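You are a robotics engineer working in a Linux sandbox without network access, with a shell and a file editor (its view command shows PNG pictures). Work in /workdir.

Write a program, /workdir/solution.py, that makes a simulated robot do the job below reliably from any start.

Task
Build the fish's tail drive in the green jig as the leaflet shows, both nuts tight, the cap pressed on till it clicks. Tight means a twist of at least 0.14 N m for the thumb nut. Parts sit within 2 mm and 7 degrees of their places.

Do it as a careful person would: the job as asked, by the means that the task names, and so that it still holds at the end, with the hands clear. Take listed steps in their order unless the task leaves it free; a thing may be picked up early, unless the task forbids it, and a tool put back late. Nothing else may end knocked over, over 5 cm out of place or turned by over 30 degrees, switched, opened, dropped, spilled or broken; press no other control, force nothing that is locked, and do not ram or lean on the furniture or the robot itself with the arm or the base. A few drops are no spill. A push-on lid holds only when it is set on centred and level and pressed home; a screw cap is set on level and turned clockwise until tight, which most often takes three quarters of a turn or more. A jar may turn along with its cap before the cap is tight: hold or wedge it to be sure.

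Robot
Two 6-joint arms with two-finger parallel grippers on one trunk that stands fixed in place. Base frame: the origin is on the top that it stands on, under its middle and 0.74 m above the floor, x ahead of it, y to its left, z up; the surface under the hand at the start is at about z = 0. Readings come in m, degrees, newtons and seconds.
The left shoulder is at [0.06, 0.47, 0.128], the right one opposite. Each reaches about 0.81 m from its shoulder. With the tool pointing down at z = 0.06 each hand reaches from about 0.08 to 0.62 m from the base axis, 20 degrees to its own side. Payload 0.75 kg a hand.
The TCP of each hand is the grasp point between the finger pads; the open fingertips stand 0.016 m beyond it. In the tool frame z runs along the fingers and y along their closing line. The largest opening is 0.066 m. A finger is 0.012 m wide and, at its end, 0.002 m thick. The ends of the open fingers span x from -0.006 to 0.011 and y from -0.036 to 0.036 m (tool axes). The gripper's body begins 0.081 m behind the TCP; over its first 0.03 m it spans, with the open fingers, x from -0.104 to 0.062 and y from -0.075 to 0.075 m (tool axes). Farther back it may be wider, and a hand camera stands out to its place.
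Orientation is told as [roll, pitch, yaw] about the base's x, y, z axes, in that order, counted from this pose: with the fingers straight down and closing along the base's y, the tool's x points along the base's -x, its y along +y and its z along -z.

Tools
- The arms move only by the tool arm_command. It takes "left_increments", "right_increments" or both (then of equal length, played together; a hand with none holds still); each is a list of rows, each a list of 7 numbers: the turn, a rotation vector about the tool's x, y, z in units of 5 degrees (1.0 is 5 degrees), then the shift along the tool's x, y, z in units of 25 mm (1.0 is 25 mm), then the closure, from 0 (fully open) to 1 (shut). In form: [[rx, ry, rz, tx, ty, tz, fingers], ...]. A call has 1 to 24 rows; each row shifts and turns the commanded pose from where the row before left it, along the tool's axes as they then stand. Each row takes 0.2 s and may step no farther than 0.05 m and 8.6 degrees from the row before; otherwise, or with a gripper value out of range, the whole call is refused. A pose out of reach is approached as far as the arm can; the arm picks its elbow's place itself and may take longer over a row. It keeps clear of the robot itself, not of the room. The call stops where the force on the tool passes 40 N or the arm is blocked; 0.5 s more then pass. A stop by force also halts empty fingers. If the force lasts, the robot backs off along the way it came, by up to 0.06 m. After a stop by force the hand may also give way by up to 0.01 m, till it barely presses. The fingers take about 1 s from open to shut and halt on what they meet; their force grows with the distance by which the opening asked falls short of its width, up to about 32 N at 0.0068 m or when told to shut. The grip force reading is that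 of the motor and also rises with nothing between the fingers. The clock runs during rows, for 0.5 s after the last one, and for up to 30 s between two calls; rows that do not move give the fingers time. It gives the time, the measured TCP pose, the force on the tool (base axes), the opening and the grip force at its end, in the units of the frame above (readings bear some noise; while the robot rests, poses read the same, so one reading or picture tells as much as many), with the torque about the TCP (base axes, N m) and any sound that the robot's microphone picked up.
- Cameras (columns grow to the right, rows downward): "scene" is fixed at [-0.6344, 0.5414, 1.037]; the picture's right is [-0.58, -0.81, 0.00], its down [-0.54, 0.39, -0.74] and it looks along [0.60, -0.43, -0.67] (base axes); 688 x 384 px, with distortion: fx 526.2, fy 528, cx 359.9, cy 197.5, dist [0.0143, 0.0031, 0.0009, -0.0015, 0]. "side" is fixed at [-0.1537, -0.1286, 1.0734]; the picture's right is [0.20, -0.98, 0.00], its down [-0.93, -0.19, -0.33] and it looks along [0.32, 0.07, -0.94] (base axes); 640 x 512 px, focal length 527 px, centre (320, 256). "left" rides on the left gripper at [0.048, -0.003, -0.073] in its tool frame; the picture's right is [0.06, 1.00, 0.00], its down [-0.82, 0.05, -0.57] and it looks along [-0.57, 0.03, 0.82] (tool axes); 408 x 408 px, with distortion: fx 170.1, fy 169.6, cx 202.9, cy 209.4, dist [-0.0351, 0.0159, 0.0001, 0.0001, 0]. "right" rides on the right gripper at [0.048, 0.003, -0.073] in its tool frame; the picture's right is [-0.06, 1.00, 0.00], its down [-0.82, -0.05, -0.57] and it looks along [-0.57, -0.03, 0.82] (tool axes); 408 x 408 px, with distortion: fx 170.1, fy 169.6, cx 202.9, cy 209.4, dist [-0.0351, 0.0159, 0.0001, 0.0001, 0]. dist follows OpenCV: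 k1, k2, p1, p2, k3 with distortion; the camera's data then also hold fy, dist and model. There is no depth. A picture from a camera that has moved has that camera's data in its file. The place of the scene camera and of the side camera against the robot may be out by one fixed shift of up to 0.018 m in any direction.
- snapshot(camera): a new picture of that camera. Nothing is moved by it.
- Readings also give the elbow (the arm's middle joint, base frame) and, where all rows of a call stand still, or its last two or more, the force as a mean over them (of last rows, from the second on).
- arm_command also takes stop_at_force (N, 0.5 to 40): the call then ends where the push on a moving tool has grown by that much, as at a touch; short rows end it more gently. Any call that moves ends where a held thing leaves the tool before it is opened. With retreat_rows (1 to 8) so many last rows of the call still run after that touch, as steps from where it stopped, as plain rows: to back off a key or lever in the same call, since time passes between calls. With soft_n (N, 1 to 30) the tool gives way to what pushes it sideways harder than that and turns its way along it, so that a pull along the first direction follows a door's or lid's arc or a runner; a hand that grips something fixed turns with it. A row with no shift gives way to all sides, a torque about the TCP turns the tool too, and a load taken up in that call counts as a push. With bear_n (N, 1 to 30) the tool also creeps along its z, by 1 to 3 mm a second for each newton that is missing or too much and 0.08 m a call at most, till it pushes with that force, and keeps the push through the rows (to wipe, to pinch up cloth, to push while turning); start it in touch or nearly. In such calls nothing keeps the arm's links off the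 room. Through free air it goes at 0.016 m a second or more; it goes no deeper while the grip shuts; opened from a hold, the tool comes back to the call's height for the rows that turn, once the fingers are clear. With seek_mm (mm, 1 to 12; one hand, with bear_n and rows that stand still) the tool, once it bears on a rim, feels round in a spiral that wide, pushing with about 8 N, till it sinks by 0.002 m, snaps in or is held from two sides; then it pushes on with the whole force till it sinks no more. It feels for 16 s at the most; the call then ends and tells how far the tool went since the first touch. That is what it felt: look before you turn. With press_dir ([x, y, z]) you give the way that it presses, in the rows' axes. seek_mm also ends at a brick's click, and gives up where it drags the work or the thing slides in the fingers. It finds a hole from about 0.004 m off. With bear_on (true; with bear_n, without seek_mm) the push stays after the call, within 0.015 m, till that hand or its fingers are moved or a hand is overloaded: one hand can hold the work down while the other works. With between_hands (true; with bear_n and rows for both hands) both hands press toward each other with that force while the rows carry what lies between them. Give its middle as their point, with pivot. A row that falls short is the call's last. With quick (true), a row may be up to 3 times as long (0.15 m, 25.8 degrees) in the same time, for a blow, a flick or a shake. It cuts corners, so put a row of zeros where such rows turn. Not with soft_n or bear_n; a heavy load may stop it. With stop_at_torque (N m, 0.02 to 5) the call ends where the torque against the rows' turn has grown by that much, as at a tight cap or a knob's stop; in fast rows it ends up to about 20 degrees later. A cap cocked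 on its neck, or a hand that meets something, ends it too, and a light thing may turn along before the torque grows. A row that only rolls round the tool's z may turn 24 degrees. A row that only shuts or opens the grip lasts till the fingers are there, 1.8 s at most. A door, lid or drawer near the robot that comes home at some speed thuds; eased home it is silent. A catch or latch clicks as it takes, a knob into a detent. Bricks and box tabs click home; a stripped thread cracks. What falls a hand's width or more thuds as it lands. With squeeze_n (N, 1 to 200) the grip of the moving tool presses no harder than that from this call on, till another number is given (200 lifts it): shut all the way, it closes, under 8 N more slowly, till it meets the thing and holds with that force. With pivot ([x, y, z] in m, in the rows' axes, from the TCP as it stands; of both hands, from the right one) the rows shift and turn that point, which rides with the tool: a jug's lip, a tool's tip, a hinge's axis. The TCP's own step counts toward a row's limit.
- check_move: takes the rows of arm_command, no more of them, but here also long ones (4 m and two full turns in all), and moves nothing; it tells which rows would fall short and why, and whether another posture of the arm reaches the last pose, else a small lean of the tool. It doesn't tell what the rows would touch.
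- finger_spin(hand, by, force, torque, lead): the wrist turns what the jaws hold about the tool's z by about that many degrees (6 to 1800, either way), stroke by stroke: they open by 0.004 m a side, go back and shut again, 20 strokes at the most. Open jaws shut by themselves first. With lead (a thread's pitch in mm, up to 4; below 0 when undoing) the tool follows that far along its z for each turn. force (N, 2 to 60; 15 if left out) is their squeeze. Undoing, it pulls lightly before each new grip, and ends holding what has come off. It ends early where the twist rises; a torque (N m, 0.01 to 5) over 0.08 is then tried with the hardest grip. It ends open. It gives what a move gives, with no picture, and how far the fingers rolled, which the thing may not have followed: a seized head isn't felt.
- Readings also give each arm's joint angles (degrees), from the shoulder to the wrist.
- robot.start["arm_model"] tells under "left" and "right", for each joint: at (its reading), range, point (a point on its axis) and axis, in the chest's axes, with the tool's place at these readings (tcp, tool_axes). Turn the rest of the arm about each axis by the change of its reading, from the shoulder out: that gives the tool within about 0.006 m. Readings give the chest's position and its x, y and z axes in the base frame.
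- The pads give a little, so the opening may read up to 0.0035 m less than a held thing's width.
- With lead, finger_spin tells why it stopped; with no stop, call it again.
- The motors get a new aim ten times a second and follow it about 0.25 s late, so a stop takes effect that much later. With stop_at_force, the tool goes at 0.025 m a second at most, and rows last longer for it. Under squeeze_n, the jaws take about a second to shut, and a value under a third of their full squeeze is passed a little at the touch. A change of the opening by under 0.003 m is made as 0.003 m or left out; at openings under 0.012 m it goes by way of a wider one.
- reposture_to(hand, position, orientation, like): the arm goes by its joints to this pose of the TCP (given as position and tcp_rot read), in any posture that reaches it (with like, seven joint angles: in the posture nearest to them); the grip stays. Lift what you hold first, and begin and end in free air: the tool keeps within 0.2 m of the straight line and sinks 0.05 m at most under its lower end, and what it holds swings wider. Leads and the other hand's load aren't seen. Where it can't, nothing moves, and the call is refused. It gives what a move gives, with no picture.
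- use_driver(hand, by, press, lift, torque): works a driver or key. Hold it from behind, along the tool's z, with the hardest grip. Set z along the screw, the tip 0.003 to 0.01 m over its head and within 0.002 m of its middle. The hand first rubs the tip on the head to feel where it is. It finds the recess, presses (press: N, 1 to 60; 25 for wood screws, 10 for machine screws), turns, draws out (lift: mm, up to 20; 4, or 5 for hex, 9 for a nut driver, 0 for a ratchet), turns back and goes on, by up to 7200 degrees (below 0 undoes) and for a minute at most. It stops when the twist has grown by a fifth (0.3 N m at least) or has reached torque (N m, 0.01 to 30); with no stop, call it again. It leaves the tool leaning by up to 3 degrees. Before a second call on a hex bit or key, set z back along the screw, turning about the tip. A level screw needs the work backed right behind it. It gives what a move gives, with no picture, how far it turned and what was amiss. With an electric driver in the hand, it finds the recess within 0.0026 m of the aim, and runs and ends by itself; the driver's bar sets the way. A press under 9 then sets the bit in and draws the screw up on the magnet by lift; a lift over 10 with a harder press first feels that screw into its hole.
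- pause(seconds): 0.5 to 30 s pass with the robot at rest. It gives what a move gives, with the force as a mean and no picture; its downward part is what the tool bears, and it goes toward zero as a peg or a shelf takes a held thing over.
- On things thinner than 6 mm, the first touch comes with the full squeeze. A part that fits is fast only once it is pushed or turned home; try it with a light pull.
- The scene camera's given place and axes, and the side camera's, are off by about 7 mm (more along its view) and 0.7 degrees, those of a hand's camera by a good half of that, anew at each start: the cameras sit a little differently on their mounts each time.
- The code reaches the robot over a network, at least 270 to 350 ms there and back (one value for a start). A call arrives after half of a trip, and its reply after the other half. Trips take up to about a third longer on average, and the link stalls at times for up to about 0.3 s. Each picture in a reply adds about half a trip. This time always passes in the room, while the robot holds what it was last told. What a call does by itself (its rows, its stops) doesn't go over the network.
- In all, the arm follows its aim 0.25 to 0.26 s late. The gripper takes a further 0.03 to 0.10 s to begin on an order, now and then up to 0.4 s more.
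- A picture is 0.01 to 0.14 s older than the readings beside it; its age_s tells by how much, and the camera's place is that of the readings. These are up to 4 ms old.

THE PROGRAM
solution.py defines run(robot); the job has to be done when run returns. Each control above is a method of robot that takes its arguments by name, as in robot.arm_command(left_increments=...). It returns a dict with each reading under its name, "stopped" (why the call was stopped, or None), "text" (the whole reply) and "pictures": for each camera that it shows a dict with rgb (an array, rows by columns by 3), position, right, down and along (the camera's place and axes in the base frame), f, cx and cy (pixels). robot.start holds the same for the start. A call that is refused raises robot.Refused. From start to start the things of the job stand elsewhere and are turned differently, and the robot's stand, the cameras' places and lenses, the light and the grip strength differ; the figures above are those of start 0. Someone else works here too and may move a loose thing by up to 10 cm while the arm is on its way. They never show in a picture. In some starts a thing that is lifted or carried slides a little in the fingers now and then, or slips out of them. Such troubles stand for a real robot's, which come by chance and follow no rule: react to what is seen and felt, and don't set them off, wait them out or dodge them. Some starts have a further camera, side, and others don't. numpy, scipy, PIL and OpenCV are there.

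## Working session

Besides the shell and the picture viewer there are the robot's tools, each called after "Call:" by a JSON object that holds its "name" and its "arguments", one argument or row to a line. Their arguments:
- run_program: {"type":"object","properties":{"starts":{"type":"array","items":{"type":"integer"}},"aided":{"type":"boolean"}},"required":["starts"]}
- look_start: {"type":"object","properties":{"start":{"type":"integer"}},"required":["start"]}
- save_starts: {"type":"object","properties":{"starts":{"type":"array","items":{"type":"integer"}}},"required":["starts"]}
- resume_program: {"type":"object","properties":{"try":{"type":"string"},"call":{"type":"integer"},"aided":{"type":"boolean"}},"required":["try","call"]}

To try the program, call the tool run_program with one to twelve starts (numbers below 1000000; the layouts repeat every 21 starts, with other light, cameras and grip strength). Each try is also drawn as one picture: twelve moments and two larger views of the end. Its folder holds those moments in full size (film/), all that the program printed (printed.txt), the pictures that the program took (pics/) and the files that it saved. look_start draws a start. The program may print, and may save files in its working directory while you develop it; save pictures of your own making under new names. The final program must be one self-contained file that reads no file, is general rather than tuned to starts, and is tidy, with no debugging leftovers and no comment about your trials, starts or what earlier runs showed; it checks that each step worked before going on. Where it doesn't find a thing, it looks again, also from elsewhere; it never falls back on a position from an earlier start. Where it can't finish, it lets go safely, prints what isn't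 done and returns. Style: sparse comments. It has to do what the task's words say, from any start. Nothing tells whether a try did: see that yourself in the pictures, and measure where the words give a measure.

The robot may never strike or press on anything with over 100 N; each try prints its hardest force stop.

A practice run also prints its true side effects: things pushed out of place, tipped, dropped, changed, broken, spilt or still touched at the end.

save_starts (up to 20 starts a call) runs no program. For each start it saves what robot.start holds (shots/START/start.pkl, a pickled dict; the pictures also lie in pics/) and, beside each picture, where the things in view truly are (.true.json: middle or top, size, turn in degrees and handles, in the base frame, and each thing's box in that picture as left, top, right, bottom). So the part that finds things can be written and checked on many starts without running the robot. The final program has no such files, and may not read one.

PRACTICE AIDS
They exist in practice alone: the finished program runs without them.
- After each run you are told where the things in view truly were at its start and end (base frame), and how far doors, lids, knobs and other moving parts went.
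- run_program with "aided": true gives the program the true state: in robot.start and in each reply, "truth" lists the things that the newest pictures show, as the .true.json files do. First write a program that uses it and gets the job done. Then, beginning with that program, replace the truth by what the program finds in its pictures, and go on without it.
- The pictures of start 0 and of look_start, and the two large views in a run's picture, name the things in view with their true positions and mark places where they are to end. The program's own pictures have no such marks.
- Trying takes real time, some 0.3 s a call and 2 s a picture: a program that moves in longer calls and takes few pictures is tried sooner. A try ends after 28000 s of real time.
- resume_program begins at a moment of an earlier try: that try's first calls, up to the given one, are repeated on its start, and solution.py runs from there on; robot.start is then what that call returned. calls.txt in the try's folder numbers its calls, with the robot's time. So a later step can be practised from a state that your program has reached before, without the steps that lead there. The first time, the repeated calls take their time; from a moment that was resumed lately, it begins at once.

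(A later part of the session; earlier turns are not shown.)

```bash
cd /workdir; cat src/m_pick.py
```

```text
# ---------------------------------------------------------------- picking

# First guesses of how a part has slid in the fingers: across them and out of them (mm), and swung (degrees).
SLIDES = [(0, 0, 0), (0, 0, 12), (0, 0, -12), (0, 0, 24), (0, 0, -24), (0, 5, 0), (0, -4, 0),
          (4, 2, 0), (-4, 2, 0), (9, 1, 0), (-9, 1, 0)]


def level(T):
    return flat(*T[:3, 3], yaw_of(T))


def carried(frame, sigma):
    """Covariance, in a body's frame, of twists that have this spread in another frame."""
    R, p = frame[:3, :3], frame[:3, 3]
    M = np.block([[R, np.cross(p, R.T).T], [np.zeros((3, 3)), R]])
    return M @ np.diag(np.square(sigma)) @ M.T


def in_hand(name, grip, slide, depth=3 * MM):
    """A held part, free to slide along the pads by about so many mm and to swing between them."""
    part, swing = PARTS[name], 0.5 if name in ('cap', 'fin') else 2.0
    sigma = np.r_[np.array([0.7 * slide, 0.2, slide]) * MM, np.array([0.4, swing * slide, 0.4]) * DEG]
    spread = carried(inv(grip) @ shift(part.pad, 0, TIP - 0.004), sigma)
    spread[5, 5] += (0 if part.flats else 3 * DEG) ** 2
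    return Body(MESH[kind(name)], grip, spread, True, depth=depth)


def phased(sighting, name):
    """Tries the first body with its teeth turned by parts of their pitch."""
    if PARTS[name].teeth:
        step = np.eye(len(sighting.x))[sighting.slots[0] + 5] * 2 * np.pi / PARTS[name].teeth / 5
        window = sighting.frame(sighting.x)
        if window:
            sighting.x = max((sighting.x + k * step for k in range(-2, 3)),
                             key=lambda x: sighting.match(x, 1, window).gain())
            sighting.refine((1,))
    return sighting


def matches(sightings, scale=1):
    """Renders several fits to one view in the same window."""
    windows = np.array([sighting.frame(sighting.x) or (0, 0, 8, 8) for sighting in sightings])
    low, high = windows[:, :2].min(0), (windows[:, :2] + windows[:, 2:]).max(0)
    return (sighting.match(sighting.x, scale, (*low, *(high - low))) for sighting in sightings)


def likeliest(sightings, scale=1):
    return sightings[np.argmax([match.gain() for match in matches(sightings, scale)])]


class Picker(Planner):
    """Picks parts up and puts them down."""

    def sight_loose(self, arm, name, reach):
        """Looks at a part that lies near its noted place, and notes it anew."""
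        view, mesh, T = look(arm), MESH[kind(name)], self.things[name]
        supported = name in SUPPORTS and T[2, 3] > 0.006
        guesses = [T := shift(z=0.012 * supported - T[2, 3]) @ T]
        if reach and name != 'fin':
            sweep = 36 * DEG * (PARTS[name].alike > 90 * DEG)
            score, T = search(self.cleared([view], name)[0], mesh, T, reach, sweep)[0]
            if score < 0.8 * SIGNS[kind(name)][4]:
                return None
            guesses = [T, T @ flat(0, 0, 0, np.pi)] if name in ('chassis', 'bridge') else [T]
        sightings = []
        for T in guesses:
            bodies = [Body(mesh, T, doubt(8 if name == 'fin' else 3, 1, 0.3, 8))]
            if supported:
                bodies.append(Body(MESH[SUPPORTS[name]], flat(*T[:2, 3], 0, yaw_of(T)), doubt(6, 0.7, 0.3, 6)))
            sightings.append(phased(Sighting(view, bodies, len(bodies), doubt(0.1, 0.1, 0.2, 0.1),
                                             coarse_scales(view, bodies[0]) if reach else ()), name))
        best = likeliest(sightings)
        if best.share() < 0.2:
            return None
        self.note(name, level(best.seen()))
        return best

    def hunt(self, arm, name):
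        """Looks for a part from above its last place, then all over the table."""
        last = self.things.pop(name, None)
        self.things.pop(SUPPORTS.get(name), None)
        if last is not None:
            views = []
            for yaw in (0, 120, -120):
                goal = self.lookout(arm, last[:2, 3], yaw * DEG, HIGH if name == 'fin' else 0.17)
                if goal is not None:
                    self.space(self.use(arm)).go(goal)
                    views.append(look(arm))
                if len(views) > 1 + (name == 'fin') and self.find(name, views):
                    return
        views = [view for arm in self.arms for view in self.tour(self.use(arm))]
        if not self.find(name, views):
            raise Trouble(f'the {name} is nowhere to be seen')

    def lookout(self, arm, spot, angle, height):
        """A clear pose from which the hand looks down on a spot, turned by about that angle from facing outward."""
        out, space = spot - arm.chain.base[:2], self.space(arm).alone()
        for z in np.arange(height, HIGH + MM, 0.035):
            for back in (0, 0.04, 0.08):
                place = arm.chain.base[:2] + out * np.clip(norm(out) - back, 0.2, 0.47) / norm(out)
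                goal = pointing_down((*place, z), np.arctan2(out[1], out[0]) + angle)
                q = arm.joints(goal)
                if q is not None and space.clearance(q) > 0.025:
                    return goal
        return None

    def approach(self, name):
        """Brings a hand over the part; gives the arm and its pose for the grasp."""
        part, arm = PARTS[name], self.arms[0]
        over = shift(z=MESH[kind(name)].high[2] - part.tips[2] + 0.014)
        for _ in range(8):
            if name not in self.things:
                self.hunt(arm, name)
            before = self.things[name]
            cost, arm, yaw, lean = self.plan(name)
            if arm is None:
                raise Trouble(f'no hand can take the {name} where it lies')
            goal = before @ part.hold(yaw, lean)
            self.spoilt.append([arm, goal, 1.0])
            self.use(arm).sync()
            arm.set_gap(self.opening(name))
            self.space(arm).go(over @ goal)
            if not self.sight_loose(arm, name, 0.014):
                self.hunt(arm, name)
                continue
            T = self.things[name]
            turned = wrap(yaw_of(T) - yaw_of(before))
            goal = T @ part.hold(yaw - turned * (not part.flats), lean)
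            if part.alike < 90 * DEG or abs(turned) < 20 * DEG:
                if arm.reaches(goal):
                    return arm, goal
                self.spoilt[-1][2] = np.inf
        raise Trouble(f'the {name} does not show clearly')

    def grasp(self, name):
        part = PARTS[name]
        arm, goal = self.approach(name)
        goal = shift(z=self.higher) @ goal
        hold = inv(self.things[name]) @ goal
        arm.straight(shift(z=arm.tool[2, 3] - goal[2, 3]) @ goal)
        for _ in range(4):
            arm.through([shift(z=0.008) @ goal, goal])
            before = self.things[name]
            if not self.sight_loose(arm, name, 0):
                raise Trouble(f'the {name} is not between the fingers')
            if not part.flats:
                hold = flat(0, 0, 0, yaw_of(before) - yaw_of(self.things[name])) @ hold
            goal = self.things[name] @ hold
            miss = arm.miss(goal)
            if norm(miss[:3]) < 1.6 * MM and abs(miss[5]) < 2 * DEG:
                break
        grip = inv(arm.tool) @ self.things[name]
        grip = pose(inv(hold)[:3, :3], grip[:3, 3])
        grip[1, 3] -= apply(grip, part.tips)[1]
        self.origin = self.things[name]
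        gap = self.shut(arm, name, grip)
        if not arm.load:
            self.higher = np.clip(self.higher + 1.5 * MM * np.sign(gap - part.width), -1.5 * MM, 3 * MM)
            raise Trouble(f'the fingers did not close on the {name}')
        self.higher = 0.0
        return arm

    def shut(self, arm, name, grip):
        """Closes the fingers on a part, and opens them again unless they hold it; gives the gap that they reached."""
        opening = arm.gap
        arm.set_gap(0)
        arm.send([arm.aim_q] * 3)
        gap, arm.load = arm.gap, (name, grip)
        if not self.holds(arm):
            arm.load = None
            arm.set_gap(opening)
        return gap

    def holds(self, arm):
        width = PARTS[arm.load[0]].width
        return max(width - 4.5 * MM, 1.2 * MM) < arm.gap < width + 1.5 * MM

    def pick(self, name):
        if name != 'fin' and name in self.things:
            self.make_room(self.things[name][:3, 3], lambda: self.plan(name)[0])
        arm = self.grasp(name)
        arm.straight(shift(z=0.025) @ arm.tool, 0.04)
        self.keep_hold(arm)
        sighting = phased(Sighting(look(arm), [in_hand(*arm.load, 0.8)], scales=(3, 2, 1)), name)
        slid = self.slid(sighting)
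        arm.load = name, sighting.placed(0) if slid is None else slid
        return arm

    def keep_hold(self, arm):
        if not self.holds(arm):
            raise Trouble(f'the {arm.load[0]} has slipped')

    def slid(self, sighting):
        """The held part's pose if it has clearly slid or swung out of the one that was fitted, or else None."""
        view, name, grip = sighting.view, sighting.view.arm.load[0], sighting.placed(0)
        backdrop = [Body(body.members, sighting.seen(k)) for k, body in enumerate(sighting.bodies) if k]
        pivot, tool = shift(PARTS[name].pad, 0, TIP - 0.004), doubt(0.1, 0.1, 0.05, 0.05)
        scale = 2 if PARTS[name].ends > 0.03 else 1
        loose = in_hand(name, grip, 5.0, (6 if name == 'fin' else 2.5 / scale) * MM)
        guesses = [pivot @ pose(turn([0, pitch * DEG, 0]), (x * MM, 0, z * MM)) @ inv(pivot) @ grip for x, z, pitch in SLIDES]
        best = likeliest([Sighting(view, [loose] + backdrop, 1, tool, (), (2 * scale + 1, scale + 1), guess)
                          for guess in guesses], scale)
        best.refine(range(scale, 0, -1))
        phased(best, name)
        before, after = (apply(inv(view.arm.mount), T[:3, 3]) for T in (grip, best.placed(0)))
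        swing = turn_vector(best.placed(0)[:3, :3] @ grip[:3, :3].T)[1]
        if norm(np.cross(before, after)) < MM * norm(before) and abs(swing) < 3 * DEG:
            return best.placed(0) if norm(after - before) > 4 * MM else None
        kept = Sighting(view, [in_hand(name, grip, 0.3)] + backdrop, 1, tool, scales=(1,))
        needed = 0.3 if 1 - best.share() < 0.8 * (1 - kept.share()) else 0.6
        return best.placed(0) if Match.lead(*matches([best, kept])) > needed else None

    def release(self, arm):
        name, grip = arm.load
        self.things[name] = arm.tool @ grip
        arm.load = None
        arm.set_gap(min(max(arm.gap + 0.012, 0.026 * (name == 'fin')), OPEN))
        arm.straight(shift(z=0.055 if name == 'fin' else 0.03) @ arm.tool, 0.05, False)
        arm.sync()

    def put_back(self, arm):
        """Sets the held part down where it was taken from."""
        name, grip = arm.load
        space = self.space(arm, without=[SUPPORTS.get(name)])
        goal = min((self.origin @ flat(0, 0, 0, yaw) @ inv(grip) for yaw in np.arange(0, 359 * DEG, PARTS[name].alike)),
                   key=lambda T: strain(space, shift(z=0.01) @ T, 0))
        space.go(shift(z=0.025) @ goal)
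        arm.straight(goal, 0.02, False)
        self.release(arm)
        self.things[name] = self.origin

    def make_room(self, spot, cost):
        """Slides the fin on its stand, staying near its place, if that lowers the cost of some work at a spot."""
        def cost_after(step):
            self.note('fin', shift(*step) @ here)
            after = cost()
            self.note('fin', here)
            return after

        if 'stand' not in self.things or (now := cost()) < 3:
            return
        here = self.things['fin']
        home = here if self.fin_home is None else self.fin_home
        own, others = (np.concatenate([apply(T, MESH[kind(name)].cloud) for name, T in self.things.items()
                                       if (name in ('fin', 'stand')) == wanted]) for wanted in (True, False))
        tree, sail = KDTree(others), own[own[:, 2] > 0.13, :2]
        least = min(tree.query(own)[0].min(), 0.009) - MM
        steps = [(home - here)[:3, 3] + spin(angle) @ [length, 0, 0]
                 for angle in np.arange(0, 360, 15) * DEG for length in (0.022, 0.032, 0.04)]
        steps = [step for step in steps if all(tree.query(own + step * k / 6)[0].min() > least for k in range(1, 7))]
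        steps.sort(key=lambda step: -np.linalg.norm(sail + step[:2] - spot[:2], axis=1).min())
        step = min(steps[:12] + [np.zeros(3)], key=cost_after)
        if cost_after(step) < now - 1.2:
            arm = self.grasp('fin')
            self.fin_home = home
            try:
                arm.straight(shift(*step) @ arm.tool, 0.03, False)
            finally:
                self.release(arm)
                self.note('fin', level(shift(z=0.012 - self.things['fin'][2, 3]) @ self.things['fin']))
            self.sight_loose(arm, 'fin', 0.014)
```

```bash
cd /workdir; cat src/n_build.py src/o_fasten.py
```

```text
# ---------------------------------------------------------------- placing

NUDGES = [(0, 0), (0, 0), (1, 0), (-1, 0), (0, 0), (0, 1), (0, -1), (2, 0), (-2, 0)]


class Builder(Picker):
    """Sets parts in their places."""

    def works(self, without=None):
        """What is built so far: the jig, the chassis with its fixed parts, and those that swing on it."""
        jig = Body(MESH['jig'], self.things['jig'])
        built = {name: T for name, T in self.built.items() if name != without}
        if not built:
            return [jig]
        chassis = Body([(MESH[kind(name)], T) for name, T in built.items() if name not in SWINGING],
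                       self.things['chassis'], doubt(0.5, 0.3, 0.15, 0.3))
        if 'sector' not in built:
            return [jig, chassis]
        shaft = PARTS['sector'].seat
        swinging = [(MESH[name], inv(shaft) @ T) for name, T in built.items() if name in SWINGING]
        return [jig, chassis, Body(swinging, shaft @ flat(0, 0, 0, self.swing), doubt(0.2, 0.4, 0.5, 2.5), on=chassis)]

    def sight_works(self, view, bodies, name):
        """Fits a body and the works; gives the sighting and the seat of that part as the arm has it now."""
        sighting = Sighting(view, bodies, len(bodies), doubt(1.5, 1.5, 0.4, 0.4), scales=(3, 2, 1))
        if len(bodies) == 2:
            return sighting, self.nest(sighting.seen(1))
        if len(bodies) == 4 and sighting.share(3) > 0.3:
            self.swing = wrap(yaw_of(sighting.seen(3)) - yaw_of(sighting.seen(2)))
        return sighting, sighting.seen(2) @ self.place(name)

    def aim(self, arm, yaw):
        """Looks at the held part and the works; gives the pose that the part has to reach."""
        self.keep_hold(arm)
        (name, grip), view = arm.load, look(arm)
        sighting, seat = self.sight_works(view, [in_hand(name, grip, 0.6)] + self.works(), name)
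        slid = self.slid(sighting)
        if slid is not None:
            sighting, seat = self.sight_works(view, [in_hand(name, slid, 0.6)] + self.works(), name)
        arm.load = name, sighting.placed(0)
        return seat @ flat(0, 0, 0, yaw)

    def offset(self, arm, seat):
        """How far the held part is beside its seat, and over it, at the worse end."""
        name, grip = arm.load
        ends = np.array([[1, 0, 0], [-1, 0, 0]]) * PARTS[name].ends
        off = apply(arm.tool @ grip, ends) - apply(seat, ends)
        return np.linalg.norm(off[:, :2], axis=1).max(), off[:, 2].max()

    def wiggle(self, arm, seat, depth):
        """Turns and shifts the held part to and fro about its seat while it is let down by that depth."""
        name, grip = arm.load
        angle = min(1.2 * MM / max(PARTS[name].ends, MM), 3.5 * DEG)
        there = shift(z=self.offset(arm, seat)[1] - depth) @ seat
        figure = [(0, 0, 1), (0, 0, -1), (1, 0, 0), (-1, 0, 0), (0, 1, 0), (0, -1, 0), (1, 0, 1), (-1, 0, -1), (0, 0, 0)]
        arm.dither([there @ flat(1.2 * MM * x, 1.2 * MM * y, 0, angle * yaw) @ inv(grip) for x, y, yaw in figure])

    def offer(self, arm, yaw, nudge, seek):
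        """Lets the part down into the mouth of its seat; gives the seat if it has entered."""
        part = PARTS[arm.load[0]]
        seat = self.aim(arm, yaw)
        nudge = shift(*spin(heading(arm.tool)) @ nudge)
        goal = nudge @ seat @ inv(arm.load[1])
        for tries_left in (2, 1, 0):
            arm.straight(shift(z=part.entry + 3 * MM) @ goal, 0.03)
            if self.offset(arm, nudge @ seat)[0] < 0.7 * MM or not tries_left:
                break
            arm.straight(shift(z=part.entry + 7 * MM) @ goal)
        arm.straight(shift(z=part.entry - 3.5 * MM) @ goal, 0.02, False)
        for remedy in ['wiggle'] * part.flats + ['seek'] * seek + [None]:
            if part.ends:
                seat = self.aim(arm, yaw)
            if self.offset(arm, seat)[1] < part.entry - 1.8 * MM:
                return seat
            if remedy == 'wiggle':
                self.wiggle(arm, nudge @ seat, 3.5 * MM)
            elif remedy == 'seek':
                arm.feel(bear_n=3, seek_mm=3)
        return None

    def lower(self, arm, seat, yaw):
        """Takes a part that has entered its seat on down; tells whether it can drop the rest of the way."""
        goal = shift(z=-MM) @ seat @ inv(arm.load[1])
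        goal[:2, 3] += ((arm.tool @ arm.load[1])[:2, 3] - seat[:2, 3]) / 2
        arm.straight(goal, 0.03, False)
        free = min(PARTS[arm.load[0]].entry - 2.5 * MM, 5 * MM)
        for allowed in (1.5 * MM, free, free):
            seat = self.aim(arm, yaw)
            height = self.offset(arm, seat)[1]
            if height < allowed:
                return True
            self.wiggle(arm, seat, min(height + 2 * MM, 6 * MM))
        return self.offset(arm, self.aim(arm, yaw))[1] < free

    def insert(self, arm):
        name, grip = arm.load
        part = PARTS[name]
        options = (self.seating(self.work_space(arm, name), name, inv(grip), spare) for spare in (1, 0))
        yaw = next((yaw for cost, yaw in options if cost < np.inf), None)
        if yaw is None:
            return False
        over = shift(z=part.entry + part.over + 9 * MM) @ self.seat(name) @ flat(0, 0, 0, yaw)
        self.space(arm).go(over @ inv(grip))
        for attempt, (x, y) in enumerate(NUDGES):
            # Feeling round on top of a tall pin can tip the chassis, so there it comes last.
            seek = bool(not part.ends and (part.seat[2, 3] < 0.03 or attempt > 3))
            seat = self.offer(arm, yaw, np.array([x, y, 0]) * MM, seek)
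            if seat is not None and (self.lower(arm, seat, yaw) or part.teeth):
                return True
            arm.straight(shift(z=max(over[2, 3] - (arm.tool @ arm.load[1])[2, 3], 4 * MM)) @ arm.tool, 0.03, False)
            arm.sync()
        return False

    def vantage(self, arm, name, unlike=None):
        """Brings the hand to where its camera sees a seat aslant, from beside the chassis if it can."""
        seat, space, options = self.seat(name), self.space(arm, 0.05).alone(), [(np.inf, None)]
        for back, height in ((0.03, 0.06), (0.06, 0.07), (0.09, 0.08), (0, 0.07), (0.05, 0.15)):
            for angle in np.arange(0, 360, 30) * DEG:
                yaw = yaw_of(self.things['jig']) + angle
                T = pointing_down(seat[:3, 3] + height * UP, yaw) @ shift(back)
                q = arm.joints(T)
                if q is not None and (unlike is None or abs(wrap(yaw - unlike)) > 40 * DEG):
                    options.append((strain(space, T) + 1.5 * np.cos(angle) ** 2 + 0.3 * abs(q[5] - arm.q[5]), T))
            if min(option[0] for option in options) < 2.5:
                break
        goal = min(options, key=lambda option: option[0])[1]
        if goal is not None:
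            self.space(arm).rise()
            arm.set_gap(0.05)
            self.space(arm).go(goal)

    def sight_seated(self, view, name):
        """Fits a part that has been let go on its seat; gives the sighting and the part's pose in that seat."""
        part, works, sightings = PARTS[name], self.works(name), []
        yaw = wrap(yaw_of(self.things[name]) - yaw_of(self.seat(name)))
        place = self.place(name) if len(works) > 1 else inv(self.things['jig']) @ self.seat(name)
        for z in (self.things[name][2, 3] - self.seat(name)[2, 3], part.entry / 2):
            body = Body(MESH[kind(name)], place @ flat(0, 0, z, yaw), doubt(0.5 if part.ends else 0.25, 2.5, 1, 3),
                        on=works[len(works) > 1])
            sighting, seat = self.sight_works(view, [body] + works, name)
            sighting.seat = seat
            sightings.append(phased(sighting, name))
        best = likeliest(sightings)
        return best, inv(best.seat) @ best.seen(0)

    def inspect(self, arm, name, rise=0.0):
        """How high a part that has been let go sits over its seat, or None if it is not on it."""
        self.things[name] = self.seat(name) @ flat(0, 0, rise, yaw_of(self.things[name]) - yaw_of(self.seat(name)))
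        heights = []
        for unlike in (None, True):
            self.vantage(arm, name, unlike and heading(arm.tool))
            sighting, off = self.sight_seated(look(arm), name)
            if sighting.share() > 0.3 and norm(off[:2, 3]) < 2 * MM and tilt_of(off) < 6 * DEG:
                heights.append(apply(off, np.array([[1, 0, 0], [-1, 0, 0]]) * PARTS[name].ends)[:, 2].max() - rise)
                if heights[-1] < 1.6 * MM:
                    self.accept(name, off, rise)
                    return 0.0
        return min(heights, default=None)

    def accept(self, name, off, rise):
        if name == 'chassis':
            self.things[name] = self.nest(self.things['jig']) @ flat(*off[:2, 3], 0, yaw_of(off))
            self.built[name] = np.eye(4)
            return
        if name in ('sector', 'arm'):
            self.swing += wrap(yaw_of(off), np.pi)
        yaw = yaw_of(off) * bool(PARTS[name].teeth)
        self.built[name] = PARTS[name].seat @ flat(0, 0, rise, yaw)
        self.things[name] = self.seat(name) @ flat(0, 0, rise, yaw)

    def ease_down(self, arm, name, hold, height):
        """Takes hold again of a part that sits high on its seat, and works it down."""
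        goal = shift(z=height) @ self.things[name] @ hold
        arm.set_gap(min(max(PARTS[name].width + 0.012, 0.026 * (name == 'fin')), OPEN))
        self.space(arm).go(shift(z=0.03) @ goal)
        sighting, off = self.sight_seated(look(arm), name)
        arm.straight(sighting.seen(0) @ hold, 0.04)
        self.shut(arm, name, inv(hold))
        if arm.load:
            self.lower(arm, sighting.seat @ flat(0, 0, 0, yaw_of(off)), yaw_of(off))
            self.release(arm)
        else:
            self.space(arm).rise()

    def settle(self, arm, name, hold):
        """Sees to it that a part that was let go over its seat is right down."""
        for _ in range(3):
            height = self.inspect(arm, name)
            if not height:
                return
            self.ease_down(arm, name, hold, height)

    def install(self, name):
        if not self.loosed:
            arm = next((arm for arm in self.arms if arm.load), None) or self.pick(name)
            if not self.insert(arm):
                self.put_back(arm)
                raise Trouble(f'the {name} does not go into its seat')
            self.loosed = arm, inv(arm.load[1])
            self.release(arm)
        arm, hold = self.loosed
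        if name in self.things and norm((self.things[name] - self.seat(name))[:2, 3]) < 0.01:
            self.settle(arm, name, hold)
        if name not in self.built:
            self.hunt(arm, name)
        self.loosed = None
        if name not in self.built:
            raise Trouble(f'the {name} fell beside its seat')
        self.spoilt = []

    def recover(self):
        """Brings the hands into free air after a trouble, and notes what they have lost."""
        for arm in self.arms:
            if arm.load:
                self.rig.call('pause', seconds=1.0)
            if arm.load and not self.holds(arm):
                name, grip = arm.load
                arm.load, self.things[name], self.loosed = None, level(arm.tool @ grip), (arm, inv(grip))
                self.things[name][2, 3] = min(self.things[name][2, 3], self.seat(name)[2, 3])
            if not arm.load and arm.closure == 1:
                arm.set_gap(min(max(arm.gap + 0.012, 0.026), OPEN))
            self.space(arm).rise()

    def persist(self, step, *arguments):
        for _ in range(6):
            try:
                self.recover()
                return step(*arguments)
            except Trouble as trouble:
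                print(f'{trouble}; trying again')
        raise Trouble('it did not work out in six tries')


# ---------------------------------------------------------------- fastening

THREAD = 6 * MM
PITCH = 1 * MM
CLICK = 1.5 * MM


class Fitter(Builder):
    """Does the whole job."""

    def __init__(self, robot):
        super().__init__(robot)
        self.turned, self.drag, self.fast, self.done = {'nut 1': 0.0, 'nut 2': 0.0}, [], set(), []

    def wrist_pose(self, arm, place, angle):
        """The upright pose at a place with the last joint at that angle, or None."""
        out = place - arm.chain.base
        q = arm.joints(pointing_down(place, np.arctan2(out[1], out[0])))
        return None if q is None else pointing_down(place, heading(arm.true(np.r_[q[:5], arm.chain.clockwise * angle])))

    def wrist_range(self, arm, name):
        """The widest range of the last joint in which the hand turns freely on a nut."""
        place = (self.seat(name) @ PARTS[name].hold(0, 0))[:3, 3]
        space, runs = self.work_space(arm, name), [[]]
        for angle in np.arange(-150, 151, 10) * DEG:
            T = self.wrist_pose(arm, place, angle)
            q = None if T is None else arm.joints(T)
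            if q is not None and space.clearance(q) > 0.01:
                runs[-1].append(angle)
            else:
                runs.append([])
        run = max(runs, key=len) or [0.0]
        return run[0], run[-1]

    def tighten(self, name):
        def ease(arm):
            return min(np.ptp(self.wrist_range(arm, name)), np.pi) - 5 * norm(self.seat(name)[:3, 3] - arm.chain.base)

        arm = self.use(max(self.arms, key=ease))
        if name not in self.fast:
            self.screw(arm, name)
        if self.inspect(arm, name, -THREAD) != 0:
            raise Trouble(f'{name} is tight but does not look down')

    def screw(self, arm, name):
        """Turns a nut, stroke by stroke, till it is tight."""
        part, (low, high) = PARTS[name], self.wrist_range(arm, name)
        if high - low < 50 * DEG:
            raise Trouble(f'no room to turn {name}')
        arm.sync()
        arm.set_gap(0.031)
        tool = part.hold(0, 0)[:3, 3]
        self.space(arm).go(self.wrist_pose(arm, self.seat(name)[:3, 3] + tool + 0.024 * UP, low))
        seat = self.sight_seated(look(arm), name)[0].seat
        while self.turned[name] < 12 * 2 * np.pi:
            turns = self.turned[name] / (2 * np.pi)
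            goal = self.wrist_pose(arm, seat[:3, 3] + tool - min(turns * PITCH, THREAD) * UP, low)
            for _ in range(3):
                arm.through([shift(z=0.004) @ goal, goal], 0.04)
                if norm(arm.miss(goal)[:2]) < 0.8 * MM:
                    break
            arm.set_gap(0)
            arm.send([arm.aim_q] * 2)
            if not part.width - 4.5 * MM < arm.gap < part.width + 1.5 * MM:
                raise Trouble(f'the fingers did not close on {name}')
            arm.send([arm.chain.refine(shift(z=-2 * MM) @ arm.aim, arm.aim_q)])
            start = arm.rolled
            if self.stroke(arm, high, turns + (high - low) / (2 * np.pi) < 4.6):
                self.fast.add(name)
            self.turned[name] += arm.rolled - start
            arm.set_gap(0.031)
            if name in self.fast:
                arm.straight(shift(z=0.03) @ arm.tool, 0.05, False)
                arm.sync()
                return
            arm.sync()
            arm.roll(low - arm.rolled, 23 * DEG)
        raise Trouble(f'{name} does not get tight')

    def stroke(self, arm, high, brisk):
        """Turns a gripped nut clockwise; tells whether it has got tight."""
        if brisk and arm.roll(high - arm.rolled, 20 * DEG, stop_at_torque=0.12):
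            self.drag.append(abs(arm.twist))
            return False
        while arm.rolled < high + 12 * DEG:
            twist = abs(arm.twist) - np.median(self.drag or [0.05])
            if twist > 0.185:
                return True
            if twist < 0.05 and arm.rolled > high - 30 * DEG:
                break
            arm.roll((4 if twist > 0.05 else 12) * DEG, 12 * DEG)
        return False

    def press_cap(self):
        top = self.seat('cap')[:3, 3] + (MESH['cap'].high[2] + TIP) * UP
        options = []
        for arm in self.arms:
            space = self.work_space(arm, 'cap')
            for yaw in np.arange(0, 360, 30) * DEG:
                T = pointing_down(top, yaw) @ shift(-PAD)
                options.append((strain(space, T) + 4 * norm(top - arm.chain.base), arm, T))
        _, arm, goal = min(options, key=lambda option: option[0])
        self.use(arm).sync()
        if 'cap' not in self.fast:
            self.press(arm, goal)
        if self.inspect(arm, 'cap', -CLICK) != 0:
            raise Trouble('the cap does not look down')

    def press(self, arm, goal):
        """Bears down on the cap with shut fingers till it clicks."""
        arm.set_gap(0.03)
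        self.space(arm).go(shift(z=0.012) @ goal)
        seat = self.sight_seated(look(arm), 'cap')[0].seat
        goal = shift(*(seat[:3, 3] - self.seat('cap')[:3, 3])) @ goal
        arm.set_gap(0)
        arm.straight(shift(z=2 * MM) @ goal, 0.03)
        # Under load the soft arm gives way outward, which the aim makes up for.
        inward = arm.chain.base[:2] - goal[:2, 3]
        step = shift(*(1.75 * MM * inward / norm(inward)), -5 * MM)
        self.rig.heard, aims = '', [arm.aim_q]
        try:
            while not self.rig.clicked and len(aims) < 14:
                aims.append(arm.chain.refine(step @ arm.aim, arm.aim_q))
                arm.send(aims[-1:])
            arm.send(aims[-2::-1])
        finally:
            if self.rig.clicked:
                self.fast.add('cap')
            arm.straight(shift(z=0.02) @ arm.tool, 0.05, False)
            arm.sync()
        arm.set_gap(0.03)
        if 'cap' not in self.fast:
            raise Trouble('the cap did not click')

    def sort_nuts(self):
        """Gives each stud the nut that is easier to bring, once the fin is out of the way."""
        things = self.things
        if 'nut 1' in things and 'nut 2' in things:
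            options = [things, {**things, 'nut 1': things['nut 2'], 'nut 2': things['nut 1']}]
            costs = []
            for option in options:
                self.things = {name: T for name, T in option.items() if name != 'fin'}
                costs.append(min(self.plan('nut 1')[0], 20) + min(self.plan('nut 2')[0], 20))
            self.things = options[np.argmin(costs)]

    def room_to_turn(self, name):
        self.make_room(self.seat(name)[:3, 3],
                       lambda: 420 * DEG / (DEG + max(np.ptp(self.wrist_range(arm, name)) for arm in self.arms)))

    def build(self):
        self.persist(self.take_stock)
        for name in PARTS:
            if name == 'nut 1':
                self.sort_nuts()
            if kind(name) == 'nut':
                self.persist(self.room_to_turn, name)
            self.persist(self.install, name)
            if kind(name) == 'nut':
                self.drag = []
                self.persist(self.tighten, name)
            if name == 'cap':
                self.persist(self.press_cap)
            self.done.append(name)

    def leave(self):
        """Puts down what is still held and takes the hands clear."""
        def unload(arm):
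            if arm.load:
                self.put_back(arm)

        for step in (unload, self.park):
            for arm in self.arms:
                with contextlib.suppress(Trouble):
                    self.persist(step, arm)


def run(robot):
    job = Fitter(robot)
    try:
        job.build()
        print('The tail drive is built.')
    except Exception as error:
        print(f'Stopped: {error!r}. Not done: {", ".join(name for name in PARTS if name not in job.done)}.')
    job.leave()
```

```bash
cd /workdir; cat dev/trace.py dev/harness.py dev/off.py dev/driver.py dev/lib.py dev/ed.py dev/why.py dev/stat.py dev/mv.py dev/ov.py
```

```text
# tracing wrappers for the build layer
exec(open('/workdir/dev/harness.py').read())
import functools,traceback,resource
TR=open('trace.txt','w')
def P(*a): print('[%d]'%CALLS[0],*a,file=TR,flush=True)
def truth_of(job,name,near):
    c=[t for t in (job.rig.robot.truth or []) if TRUE.get(t['name'],[0])[0]==kind(name)]
    if not c: return ''
    t=min(c,key=lambda t:norm(np.array(t['centre'][:2])-near[:2,3]))
    return 'TRUTH %s yaw %.0f tilt %.0f z %s'%(np.array(t['centre'][:2])*1e3,t['yaw']+TRUE[t['name']][1],t['tilt'],np.array(t['foot_top_z'])*1e3)
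def pz(T): return '%s yaw %.1f tilt %.1f'%((T[:3,3]*1e3).round(1),yaw_of(T)/DEG,tilt_of(T)/DEG)
def r1(v): return np.round(v,1)
def hook(cls,name,after=None,before=None):
    f=getattr(cls,name)
    def g(self,*a,**k):
        b=before(self,*a,**k) if before else None
        r=f(self,*a,**k)
        if after: after(self,r,b,*a,**k)
        return r
    setattr(cls,name,g)
def _loose(job,s,b,arm,name,reach):
    if s: draw(s); P(' loose',name,'pic',s.view.n,'share %.2f'%s.share(),'moved',r1(untwist(inv(b)@job.things[name])*U),pz(job.things[name]),truth_of(job,name,b))
    else: P(' loose',name,'NOT SEEN pic',len(LOG)-1,truth_of(job,name,b))
hook(Picker,'sight_loose',_loose,lambda job,arm,name,reach:job.things[name])
hook(Planner,'plan',lambda job,r,b,name:sys._getframe(2).f_code.co_name=='approach' and P('plan',name,'cost %.1f'%r[0],r[1] and r[1].hand,'yaw %.0f lean %.0f'%(r[2]/DEG,r[3]/DEG)))
def _pick(job,arm,b,name):
    s=HELD[0]; draw(s); P(' held',name,'pic',s.view.n,'share %.2f'%s.share(),'change',r1(s.x[7:14]*np.r_[U,1e3]),'gap %.1f'%(arm.gap*1e3),truth_of(job,name,arm.tool)); HELD[0]=None
hook(Picker,'pick',_pick)
HELD=[None]
def _slid(job,r,b,s):
    if len(s.bodies)==1: HELD[0]=s
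    if r is not None: P('   SLID',s.view.n,r1(untwist(shift(-PAD,0,.004-TIP)@r@inv(s.placed(0))@shift(PAD,0,TIP-.004))*U))
hook(Picker,'slid',_slid)
def _works(job,r,b,view,bodies,name):
    arm=view.arm; s,seat=r
    if not bodies[0].held: return
    draw(s); P(' works',name,'pic',s.view.n,'shares',np.array([s.share(k) for k in range(len(s.bodies))]),'tool',r1(s.x[:6]*U),'first',r1(s.x[7:14]*np.r_[U,1e3]),'off',r1(untwist(inv(seat)@arm.tool@s.placed(0))*U))
hook(Builder,'sight_works',_works)
def _seated(job,r,b,view,name):
    s,off=r; draw(s); P(' seated',name,'pic',view.n,'shares',np.array([s.share(k) for k in range(len(s.bodies))]),'tool',r1(s.x[:6]*U),'off',r1(untwist(off)*U),truth_of(job,name,job.seat(name)))
hook(Builder,'sight_seated',_seated)
LAST=[None]
def _offset(job,r,b,arm,seat):
    if LAST[0]!=CALLS[0]: P('   offset',r1(np.array(r)*1e3),'xy',r1(((arm.tool@arm.load[1])[:2,3]-seat[:2,3])*1e3),'F',arm.force)
    LAST[0]=CALLS[0]
hook(Builder,'offset',_offset)
hook(Builder,'wiggle',None,lambda job,*a:P('   WIGGLE'))
hook(Builder,'offer',lambda job,r,b,*a:r is None and P('   NOT ENTERED'),lambda job,arm,yaw,nudge,seek:P('  OFFER',nudge[:2]*1e3))
hook(Builder,'lower',lambda job,r,b,*a:r or P('   NOT LOWERED'))
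hook(Builder,'ease_down',None,lambda job,*a:P('  EASE DOWN'))
hook(Picker,'put_back',None,lambda job,*a:P('  PUT BACK'))
hook(Picker,'make_room',lambda job,r,b,spot,cost:b is not None and norm(b-job.things['fin'])>1e-4 and P(' ROOM',pz(b),'->',pz(job.things['fin'])),lambda job,spot,cost:job.things.get('fin'))
hook(Picker,'shut',lambda job,r,b,arm,name,grip:arm.load or P('  SHUT FAILED'))
hook(Picker,'holds',lambda job,r,b,arm:r or P('  gap %.1f'%(arm.gap*1e3)))
hook(Arm,'reaches',lambda arm,r,b,goal:r or P('  NO REACH'))
hook(Arm,'feel',lambda arm,r,b,**k:P('   SEEK',(arm.rig.reply['stopped'] or '')[:90]))
hook(Arm,'roll',lambda arm,r,b,angle,step,**k:P('   roll %.0f ->%.1f twist %.2f'%(angle/DEG,arm.q[5]*arm.chain.clockwise/DEG,arm.twist),'' if r else arm.rig.reply['stopped'][:60]) if angle>13*DEG or abs(arm.twist)>.075 else None)
hook(Builder,'inspect',lambda job,r,b,arm,name,rise=0:P(' CHECK',name,r,truth_of(job,name,job.seat(name))))
hook(Picker,'hunt',lambda job,r,b,arm,name:P(' HUNTED',name,pz(job.things[name]),truth_of(job,name,job.things[name])),lambda job,arm,name:P(' HUNT',name))
def _note(tag):
    def f(job,name=''): NOTE[0]=tag+' '+name; P('====',NOTE[0],'t=%.0f'%job.rig.robot.time,'cpu %.0f'%time.process_time(),'mem %.0f'%(resource.getrusage(0).ru_maxrss/1e3))
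    return f
hook(Builder,'install',lambda job,r,b,name:save_state(job,name.replace(' ','')),_note('install'))
hook(Fitter,'tighten',lambda job,r,b,name:save_state(job,'tight'+name[-1]),_note('tighten'))
hook(Fitter,'press_cap',lambda job,r,b:save_state(job,'pressed'),_note('press'))
hook(Finder,'take_stock',lambda job,r,b:(save_state(job,'stock'),P('missing',[n for n in LOOSE if n not in job.things])))
_call=Rig.call; KNOWN={}
def call(self,control,**k):
    r=_call(self,control,**k)
    if r.get('heard') or r['stopped']: P('   !!',r.get('heard') or '',(r['stopped'] or '')[:200])
    held=[kind(a.load[0]) for a in self.arms if a.load]
    for t in r.get('truth') or []:
        n=TRUE.get(t['name'],[t['name']])[0]; c=np.array(t['centre']); old=KNOWN.setdefault(n,[])
        if n in held: KNOWN[n]=[]; continue
        if len(old)>=1+(n=='nut') and min(norm(c-o) for o in old)>.0035:
            k=int(np.argmin([norm(c-o) for o in old])); P('   ?? MOVED',n,old[k]*1e3,c*1e3,'tilt',t['tilt']); old[k]=c
        elif all(norm(c-o)>.0035 for o in old): old.append(c)
    return r
Rig.call=call
_print=print
def print(*a,**k):
    _print(*a,**k)
    if 'file' not in k: P('PRINT',*a)
def guarded(job,f):
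    try: f()
    except BaseException as e:
        P('END',traceback.format_exc()); _print('FAILED at',NOTE[0],repr(e)[:200])
    else: P('END ok'); _print('finished')
    finally: dump(job)
    job.leave()
# dev logging around the real code
exec(open('/workdir/dev/lib.py').read()); exec(open('/workdir/dev/parts0.py').read())
U=np.r_[[1e3]*3,[1/DEG]*3]
LOG=[]; NOTE=['']; CALLS=[0]
class Spy:
    def __init__(s,robot): s.r=robot; s.start=robot.start; s.Refused=robot.Refused; s.truth=robot.start.get('truth'); s.time=robot.start['time']
    def __getattr__(s,name):
        f=getattr(s.r,name)
        def call(**kw):
            CALLS[0]+=1
            r=f(**kw)
            if name=='snapshot': s.picture=r['pictures'][kw['camera']]; s.truth=r.get('truth') or s.truth
            s.time=r.get('time',s.time)
            return r
        return call
_look=look
def look(arm):
    v=_look(arm); r=arm.rig.robot; v.n=len(LOG)
    LOG.append(dict(pic=r.picture,hand=arm.hand,q=arm.q,gap=arm.gap,truth=r.truth,note=NOTE[0],call=CALLS[0],load=arm.load)); return v
def draw(s,name=None,k=2):
    v=s.view; a=overlay(v,list(zip(s.meshes,s.poses(s.x))),(0,0,408,408),k,0.7,'%d %s'%(v.n,NOTE[0]),0.45)
    cv2.imwrite(name or 'ov_%03d.jpg'%v.n,a)
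def dump(job):
    pickle.dump(dict(log=LOG,moves=MOVES,start=job.rig.robot.start,arms={a.hand:dict(errors=a.errors,mount=a.mount,blur=a.blur,table=a.table) for a in job.arms},things=job.things),open('log.pkl','wb'))
def save_state(job,name):
    c=job.calibration
    st=dict(arms=[{k:v for k,v in vars(a).items() if k!='rig'} for a in job.arms],
            job={k:v for k,v in vars(job).items() if k not in('rig','arms','views','calibration') and not callable(v)},
            cal={**{k:v for k,v in vars(c).items() if k not in('arms','records')},'records':{k:(v[0].hand,*v[1:]) for k,v in c.records.items()}})
    for a in st['arms']: a['chain']=vars(a['chain'])
    st['start']=job.rig.robot.start; st['call']=CALLS[0]
    pickle.dump(st,open('state_%s.pkl'%name,'wb')); globals().get('P',print)('STATE',name,'call',CALLS[0],'t=%.0f'%job.rig.robot.time)
def load_state(job,path):
    st=pickle.load(open(path,'rb'))
    for a,d in zip(job.arms,st['arms']):
        d=dict(d); vars(a.chain).update(d.pop('chain')); vars(a).update(d); a.take(job.rig.robot.start)
    vars(job).update(st['job']); c=job.calibration=Calibration(job.arms,st['cal']['first']); vars(c).update(st['cal'])
    c.records={k:(job.arms[v[0]=='right'],*v[1:]) for k,v in c.records.items()}
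def resume(robot,run,name,cls=None):
    import os
    d=sorted(glob.glob('/workdir/runs/%s*'%run))[0]; spy=Spy.__new__(Spy); spy.r=robot; spy.Refused=robot.Refused; spy.time=0
    st=pickle.load(open(d+'/state_%s.pkl'%name,'rb'))
    spy.start=dict(st.get('start') or pickle.load(open(d+'/log.pkl','rb'))['start']); spy.truth=spy.start.get('truth')
    CALLS[0]=st.get('call',55)
    r=spy.pause(seconds=.5); spy.start.update({k:v for k,v in r.items() if k not in('pictures','truth','arm_model')})
    job=(cls or Table)(spy); load_state(job,d+'/state_%s.pkl'%name); return job
MOVES=[]
_send=Arm.send
def send(self,aims,**kw):
    q0=self.q
    try: _send(self,aims,**kw)
    finally: MOVES.append(dict(hand=self.hand,aims=np.array(aims),q0=q0,q=self.q,force=self.force,note=NOTE[0],call=CALLS[0],torque=self.rig.reply.get(self.hand+'_moment')))
Arm.send=send
# offline job from a saved state
exec(open('/workdir/dev/harness.py').read())
class Dead:
    Refused=KeyError
    def __init__(s,start): s.start=start
def offline(run,name,cls=None):
    d=sorted(glob.glob('/workdir/runs/%s*'%run))[0]; st=pickle.load(open(d+'/state_%s.pkl'%name,'rb'))
    job=(cls or Fitter)(Dead(st['start'])); load_state(job,d+'/state_%s.pkl'%name)
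    for a,s in zip(job.arms,st['arms']): a.q=s['q']; a.gap=s['gap']
    return job
def logged_view(job,run,n):
    d=sorted(glob.glob('/workdir/runs/%s*'%run))[0]
    if d not in _logs: _logs[d]=pickle.load(open(d+'/log.pkl','rb'))['log']
    l=_logs[d][n]; v=View(l['pic']); v.arm=job.arms[l['hand']=='right']; v.q=l['q']; v.gap=l['gap']; v.n=n; v.log=l
    return register(v)
_logs={}
exec(open('/workdir/dev/trace.py').read())
def run(robot):
    job=Fitter(Spy(robot))
    guarded(job,job.build)
import glob,pickle,sys,time,inspect
sys.path.insert(0,'/workdir/dev')
from sheet import *
for _f in sorted(glob.glob('/workdir/src/*.py')): exec(compile(open(_f).read(),_f,'exec'))
np.set_printoptions(precision=2,suppress=True,linewidth=200)
def snaps(run): return [l for l in pickle.load(open(sorted(glob.glob('/workdir/runs/%s*/log.pkl'%run))[0],'rb'))['log'] if l['tag']=='snap']
def truth_pose(l,name,near=None):
    c=[t for t in l['truth'] if t['name']==name]
    if near is not None: c.sort(key=lambda t:norm(np.array(t['centre'][:2])-near))
    t=c[0]; return flat(t['centre'][0],t['centre'][1],t['foot_top_z'][0],t['yaw']*DEG)
def overlay(view,bodies,window,k=4,gam=0.6,lab=None,alpha=0.6):
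    x0,y0,w,h=window
    a=crop(view.rgb.clip(0,255),x0,y0,w,h,k,gam,lab)
    quads=np.concatenate([apply(T,m.faces) for m,T in bodies])
    idx,_=raster(view,quads,window,k)
    labs=np.r_[0,np.concatenate([1+1000*i+np.argmax(m.shading>0.999,1) for i,(m,T) in enumerate(bodies)])][idx]
    e=np.zeros(idx.shape,bool); e[:,:-1]|=labs[:,:-1]!=labs[:,1:]; e[:-1]|=labs[:-1]!=labs[1:]
    a[e]=(a[e]*(1-alpha)+alpha*np.array([0,255,255])).astype('uint8')
    return a
def sub(f,a,b,n=1):
    s=open('/workdir/src/'+f).read(); assert s.count(a)==n,(f,a,s.count(a)); open('/workdir/src/'+f,'w').write(s.replace(a,b))
def between(f,a,b,new):
    s=open('/workdir/src/'+f).read(); i=s.index(a); j=s.index(b,i) if b else len(s); open('/workdir/src/'+f,'w').write(s[:i]+new+s[j:])
# python dev/why.py run state part
exec(open('/workdir/dev/off.py').read())
import sys
np.set_printoptions(precision=1,suppress=True,linewidth=200)
RUN,st,name=sys.argv[1:4]; name=name.replace('_',' ')
job=offline(RUN,st); part=PARTS[name]; T=job.things[name]
print(name,T[:3,3]*1e3,yaw_of(T)/DEG,'seat',job.seat(name)[:3,3]*1e3,yaw_of(job.seat(name))/DEG)
def info(space,G):
    ch=space.arm.chain; w=ch.wrist(G); q=space.arm.joints(G)
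    s='slack %.0f/%.0f out %.0f'%((ch.span-norm(w))*1e3,(ch.span-norm(w+.07*UP))*1e3,norm(w[:2])*1e3)
    if q is None: return s+' noIK'
    h=space.arm.joints(shift(z=.05)@G,q)
    return s+' q %s clear %.1f %s strain %.1f'%((q/DEG).round(),space.clearance(q)*1e3,h is not None and round(space.clearance(h)*1e3,1),strain(space,G))
for arm in job.arms:
    here=job.space(arm,job.opening(name),[name,SUPPORTS.get(name)]).alone(); there=job.work_space(arm,name)
    for lean in map(float,sys.argv[4:] or [0,16,-16]):
        for yaw in (0,180):
            hold=part.hold(yaw*DEG,lean*DEG)
            print(arm.hand,'lean',lean,'yaw',yaw,'PICK',info(here,T@hold))
            for a in np.arange(0,359*DEG,max(part.alike,np.pi)): print('       SEAT',info(there,job.seat(name)@flat(0,0,0,a)@hold))
print(job.arms[0].chain.limits/DEG,[a.errors[:6]/DEG for a in job.arms])
import sys,glob,re,collections
rows=collections.defaultdict(list)
for pat in sys.argv[1:]:
  for d in sorted(glob.glob('/workdir/runs/%s*'%pat)):
    try: L=open(d+'/trace.txt').read().split('\n')
    except: continue
    cur=None; s=''
    def flush():
        if cur: rows[cur].append(s)
    for l in L:
        m=re.search(r'==== (\w+) ?(.*?) t=',l)
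        if m: flush(); cur=m.group(2) if m.group(1)=='install' else None; s=''
        for k,c in (('OFFER','o'),('SEEK','S'),('WIGGLE','w'),('NOT ENTERED','x'),('NOT LOWERED','X'),('EASE','E'),('PUT BACK','P'),('HUNT ','H'),('SLID','~'),('PRINT','!'),('MOVED','?')):
            if k in l and not (c=='?' and s.endswith('?')): s+=c
    flush()
for k,v in rows.items(): print(k.ljust(8),' '.join(v))
# python dev/mv.py run state from to
exec(open('/workdir/dev/off.py').read())
import sys
np.set_printoptions(precision=1,suppress=True,linewidth=200)
RUN,st,a,b=sys.argv[1:5]
job=offline(RUN,st); L=pickle.load(open('/workdir/runs/%s/log.pkl'%RUN,'rb'))
for m in L['moves']:
    if int(a)<=m['call']<=int(b):
        arm=job.arms[m['hand']=='right']
        T=arm.true(m['q']); A=arm.true(m['aims'][-1]-arm.lag(m['aims'][-1],0))
        print(m['call'],m['hand'][0],len(m['aims']),'tip',apply(T,[0,0,TIP])*1e3,'aim',apply(A,[0,0,TIP])*1e3,'q',m['q']/DEG,'dq',(m['aims'][-1]-m['q'])/DEG,'F',m['force'])
import sys,glob,cv2,numpy as np,pickle
# ov.py run x0 y0 w h k n... : raw crop (top) and overlay (bottom)
RUN=sorted(glob.glob('/workdir/runs/%s*'%sys.argv[1]))[0]; x0,y0,w,h=map(int,sys.argv[2:6]); k=float(sys.argv[6]); ns=list(map(int,sys.argv[7:]))
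exec(open('/workdir/dev/lib.py').read())
L=pickle.load(open(RUN+'/log.pkl','rb'))['log']; top=[];bot=[]
for n in ns:
    a=crop(View(L[n]['pic']).rgb.clip(0,255),x0,y0,w,h,k,0.6,n); top.append(a)
    o=cv2.imread(RUN+'/ov_%03d.jpg'%n)
    bot.append(np.zeros_like(a) if o is None else cv2.resize(o[2*y0:2*(y0+h),2*x0:2*(x0+w)],a.shape[1::-1],interpolation=cv2.INTER_CUBIC))
cv2.imwrite('/workdir/v/a.jpg',np.vstack([np.hstack(top),np.hstack(bot)]))
```

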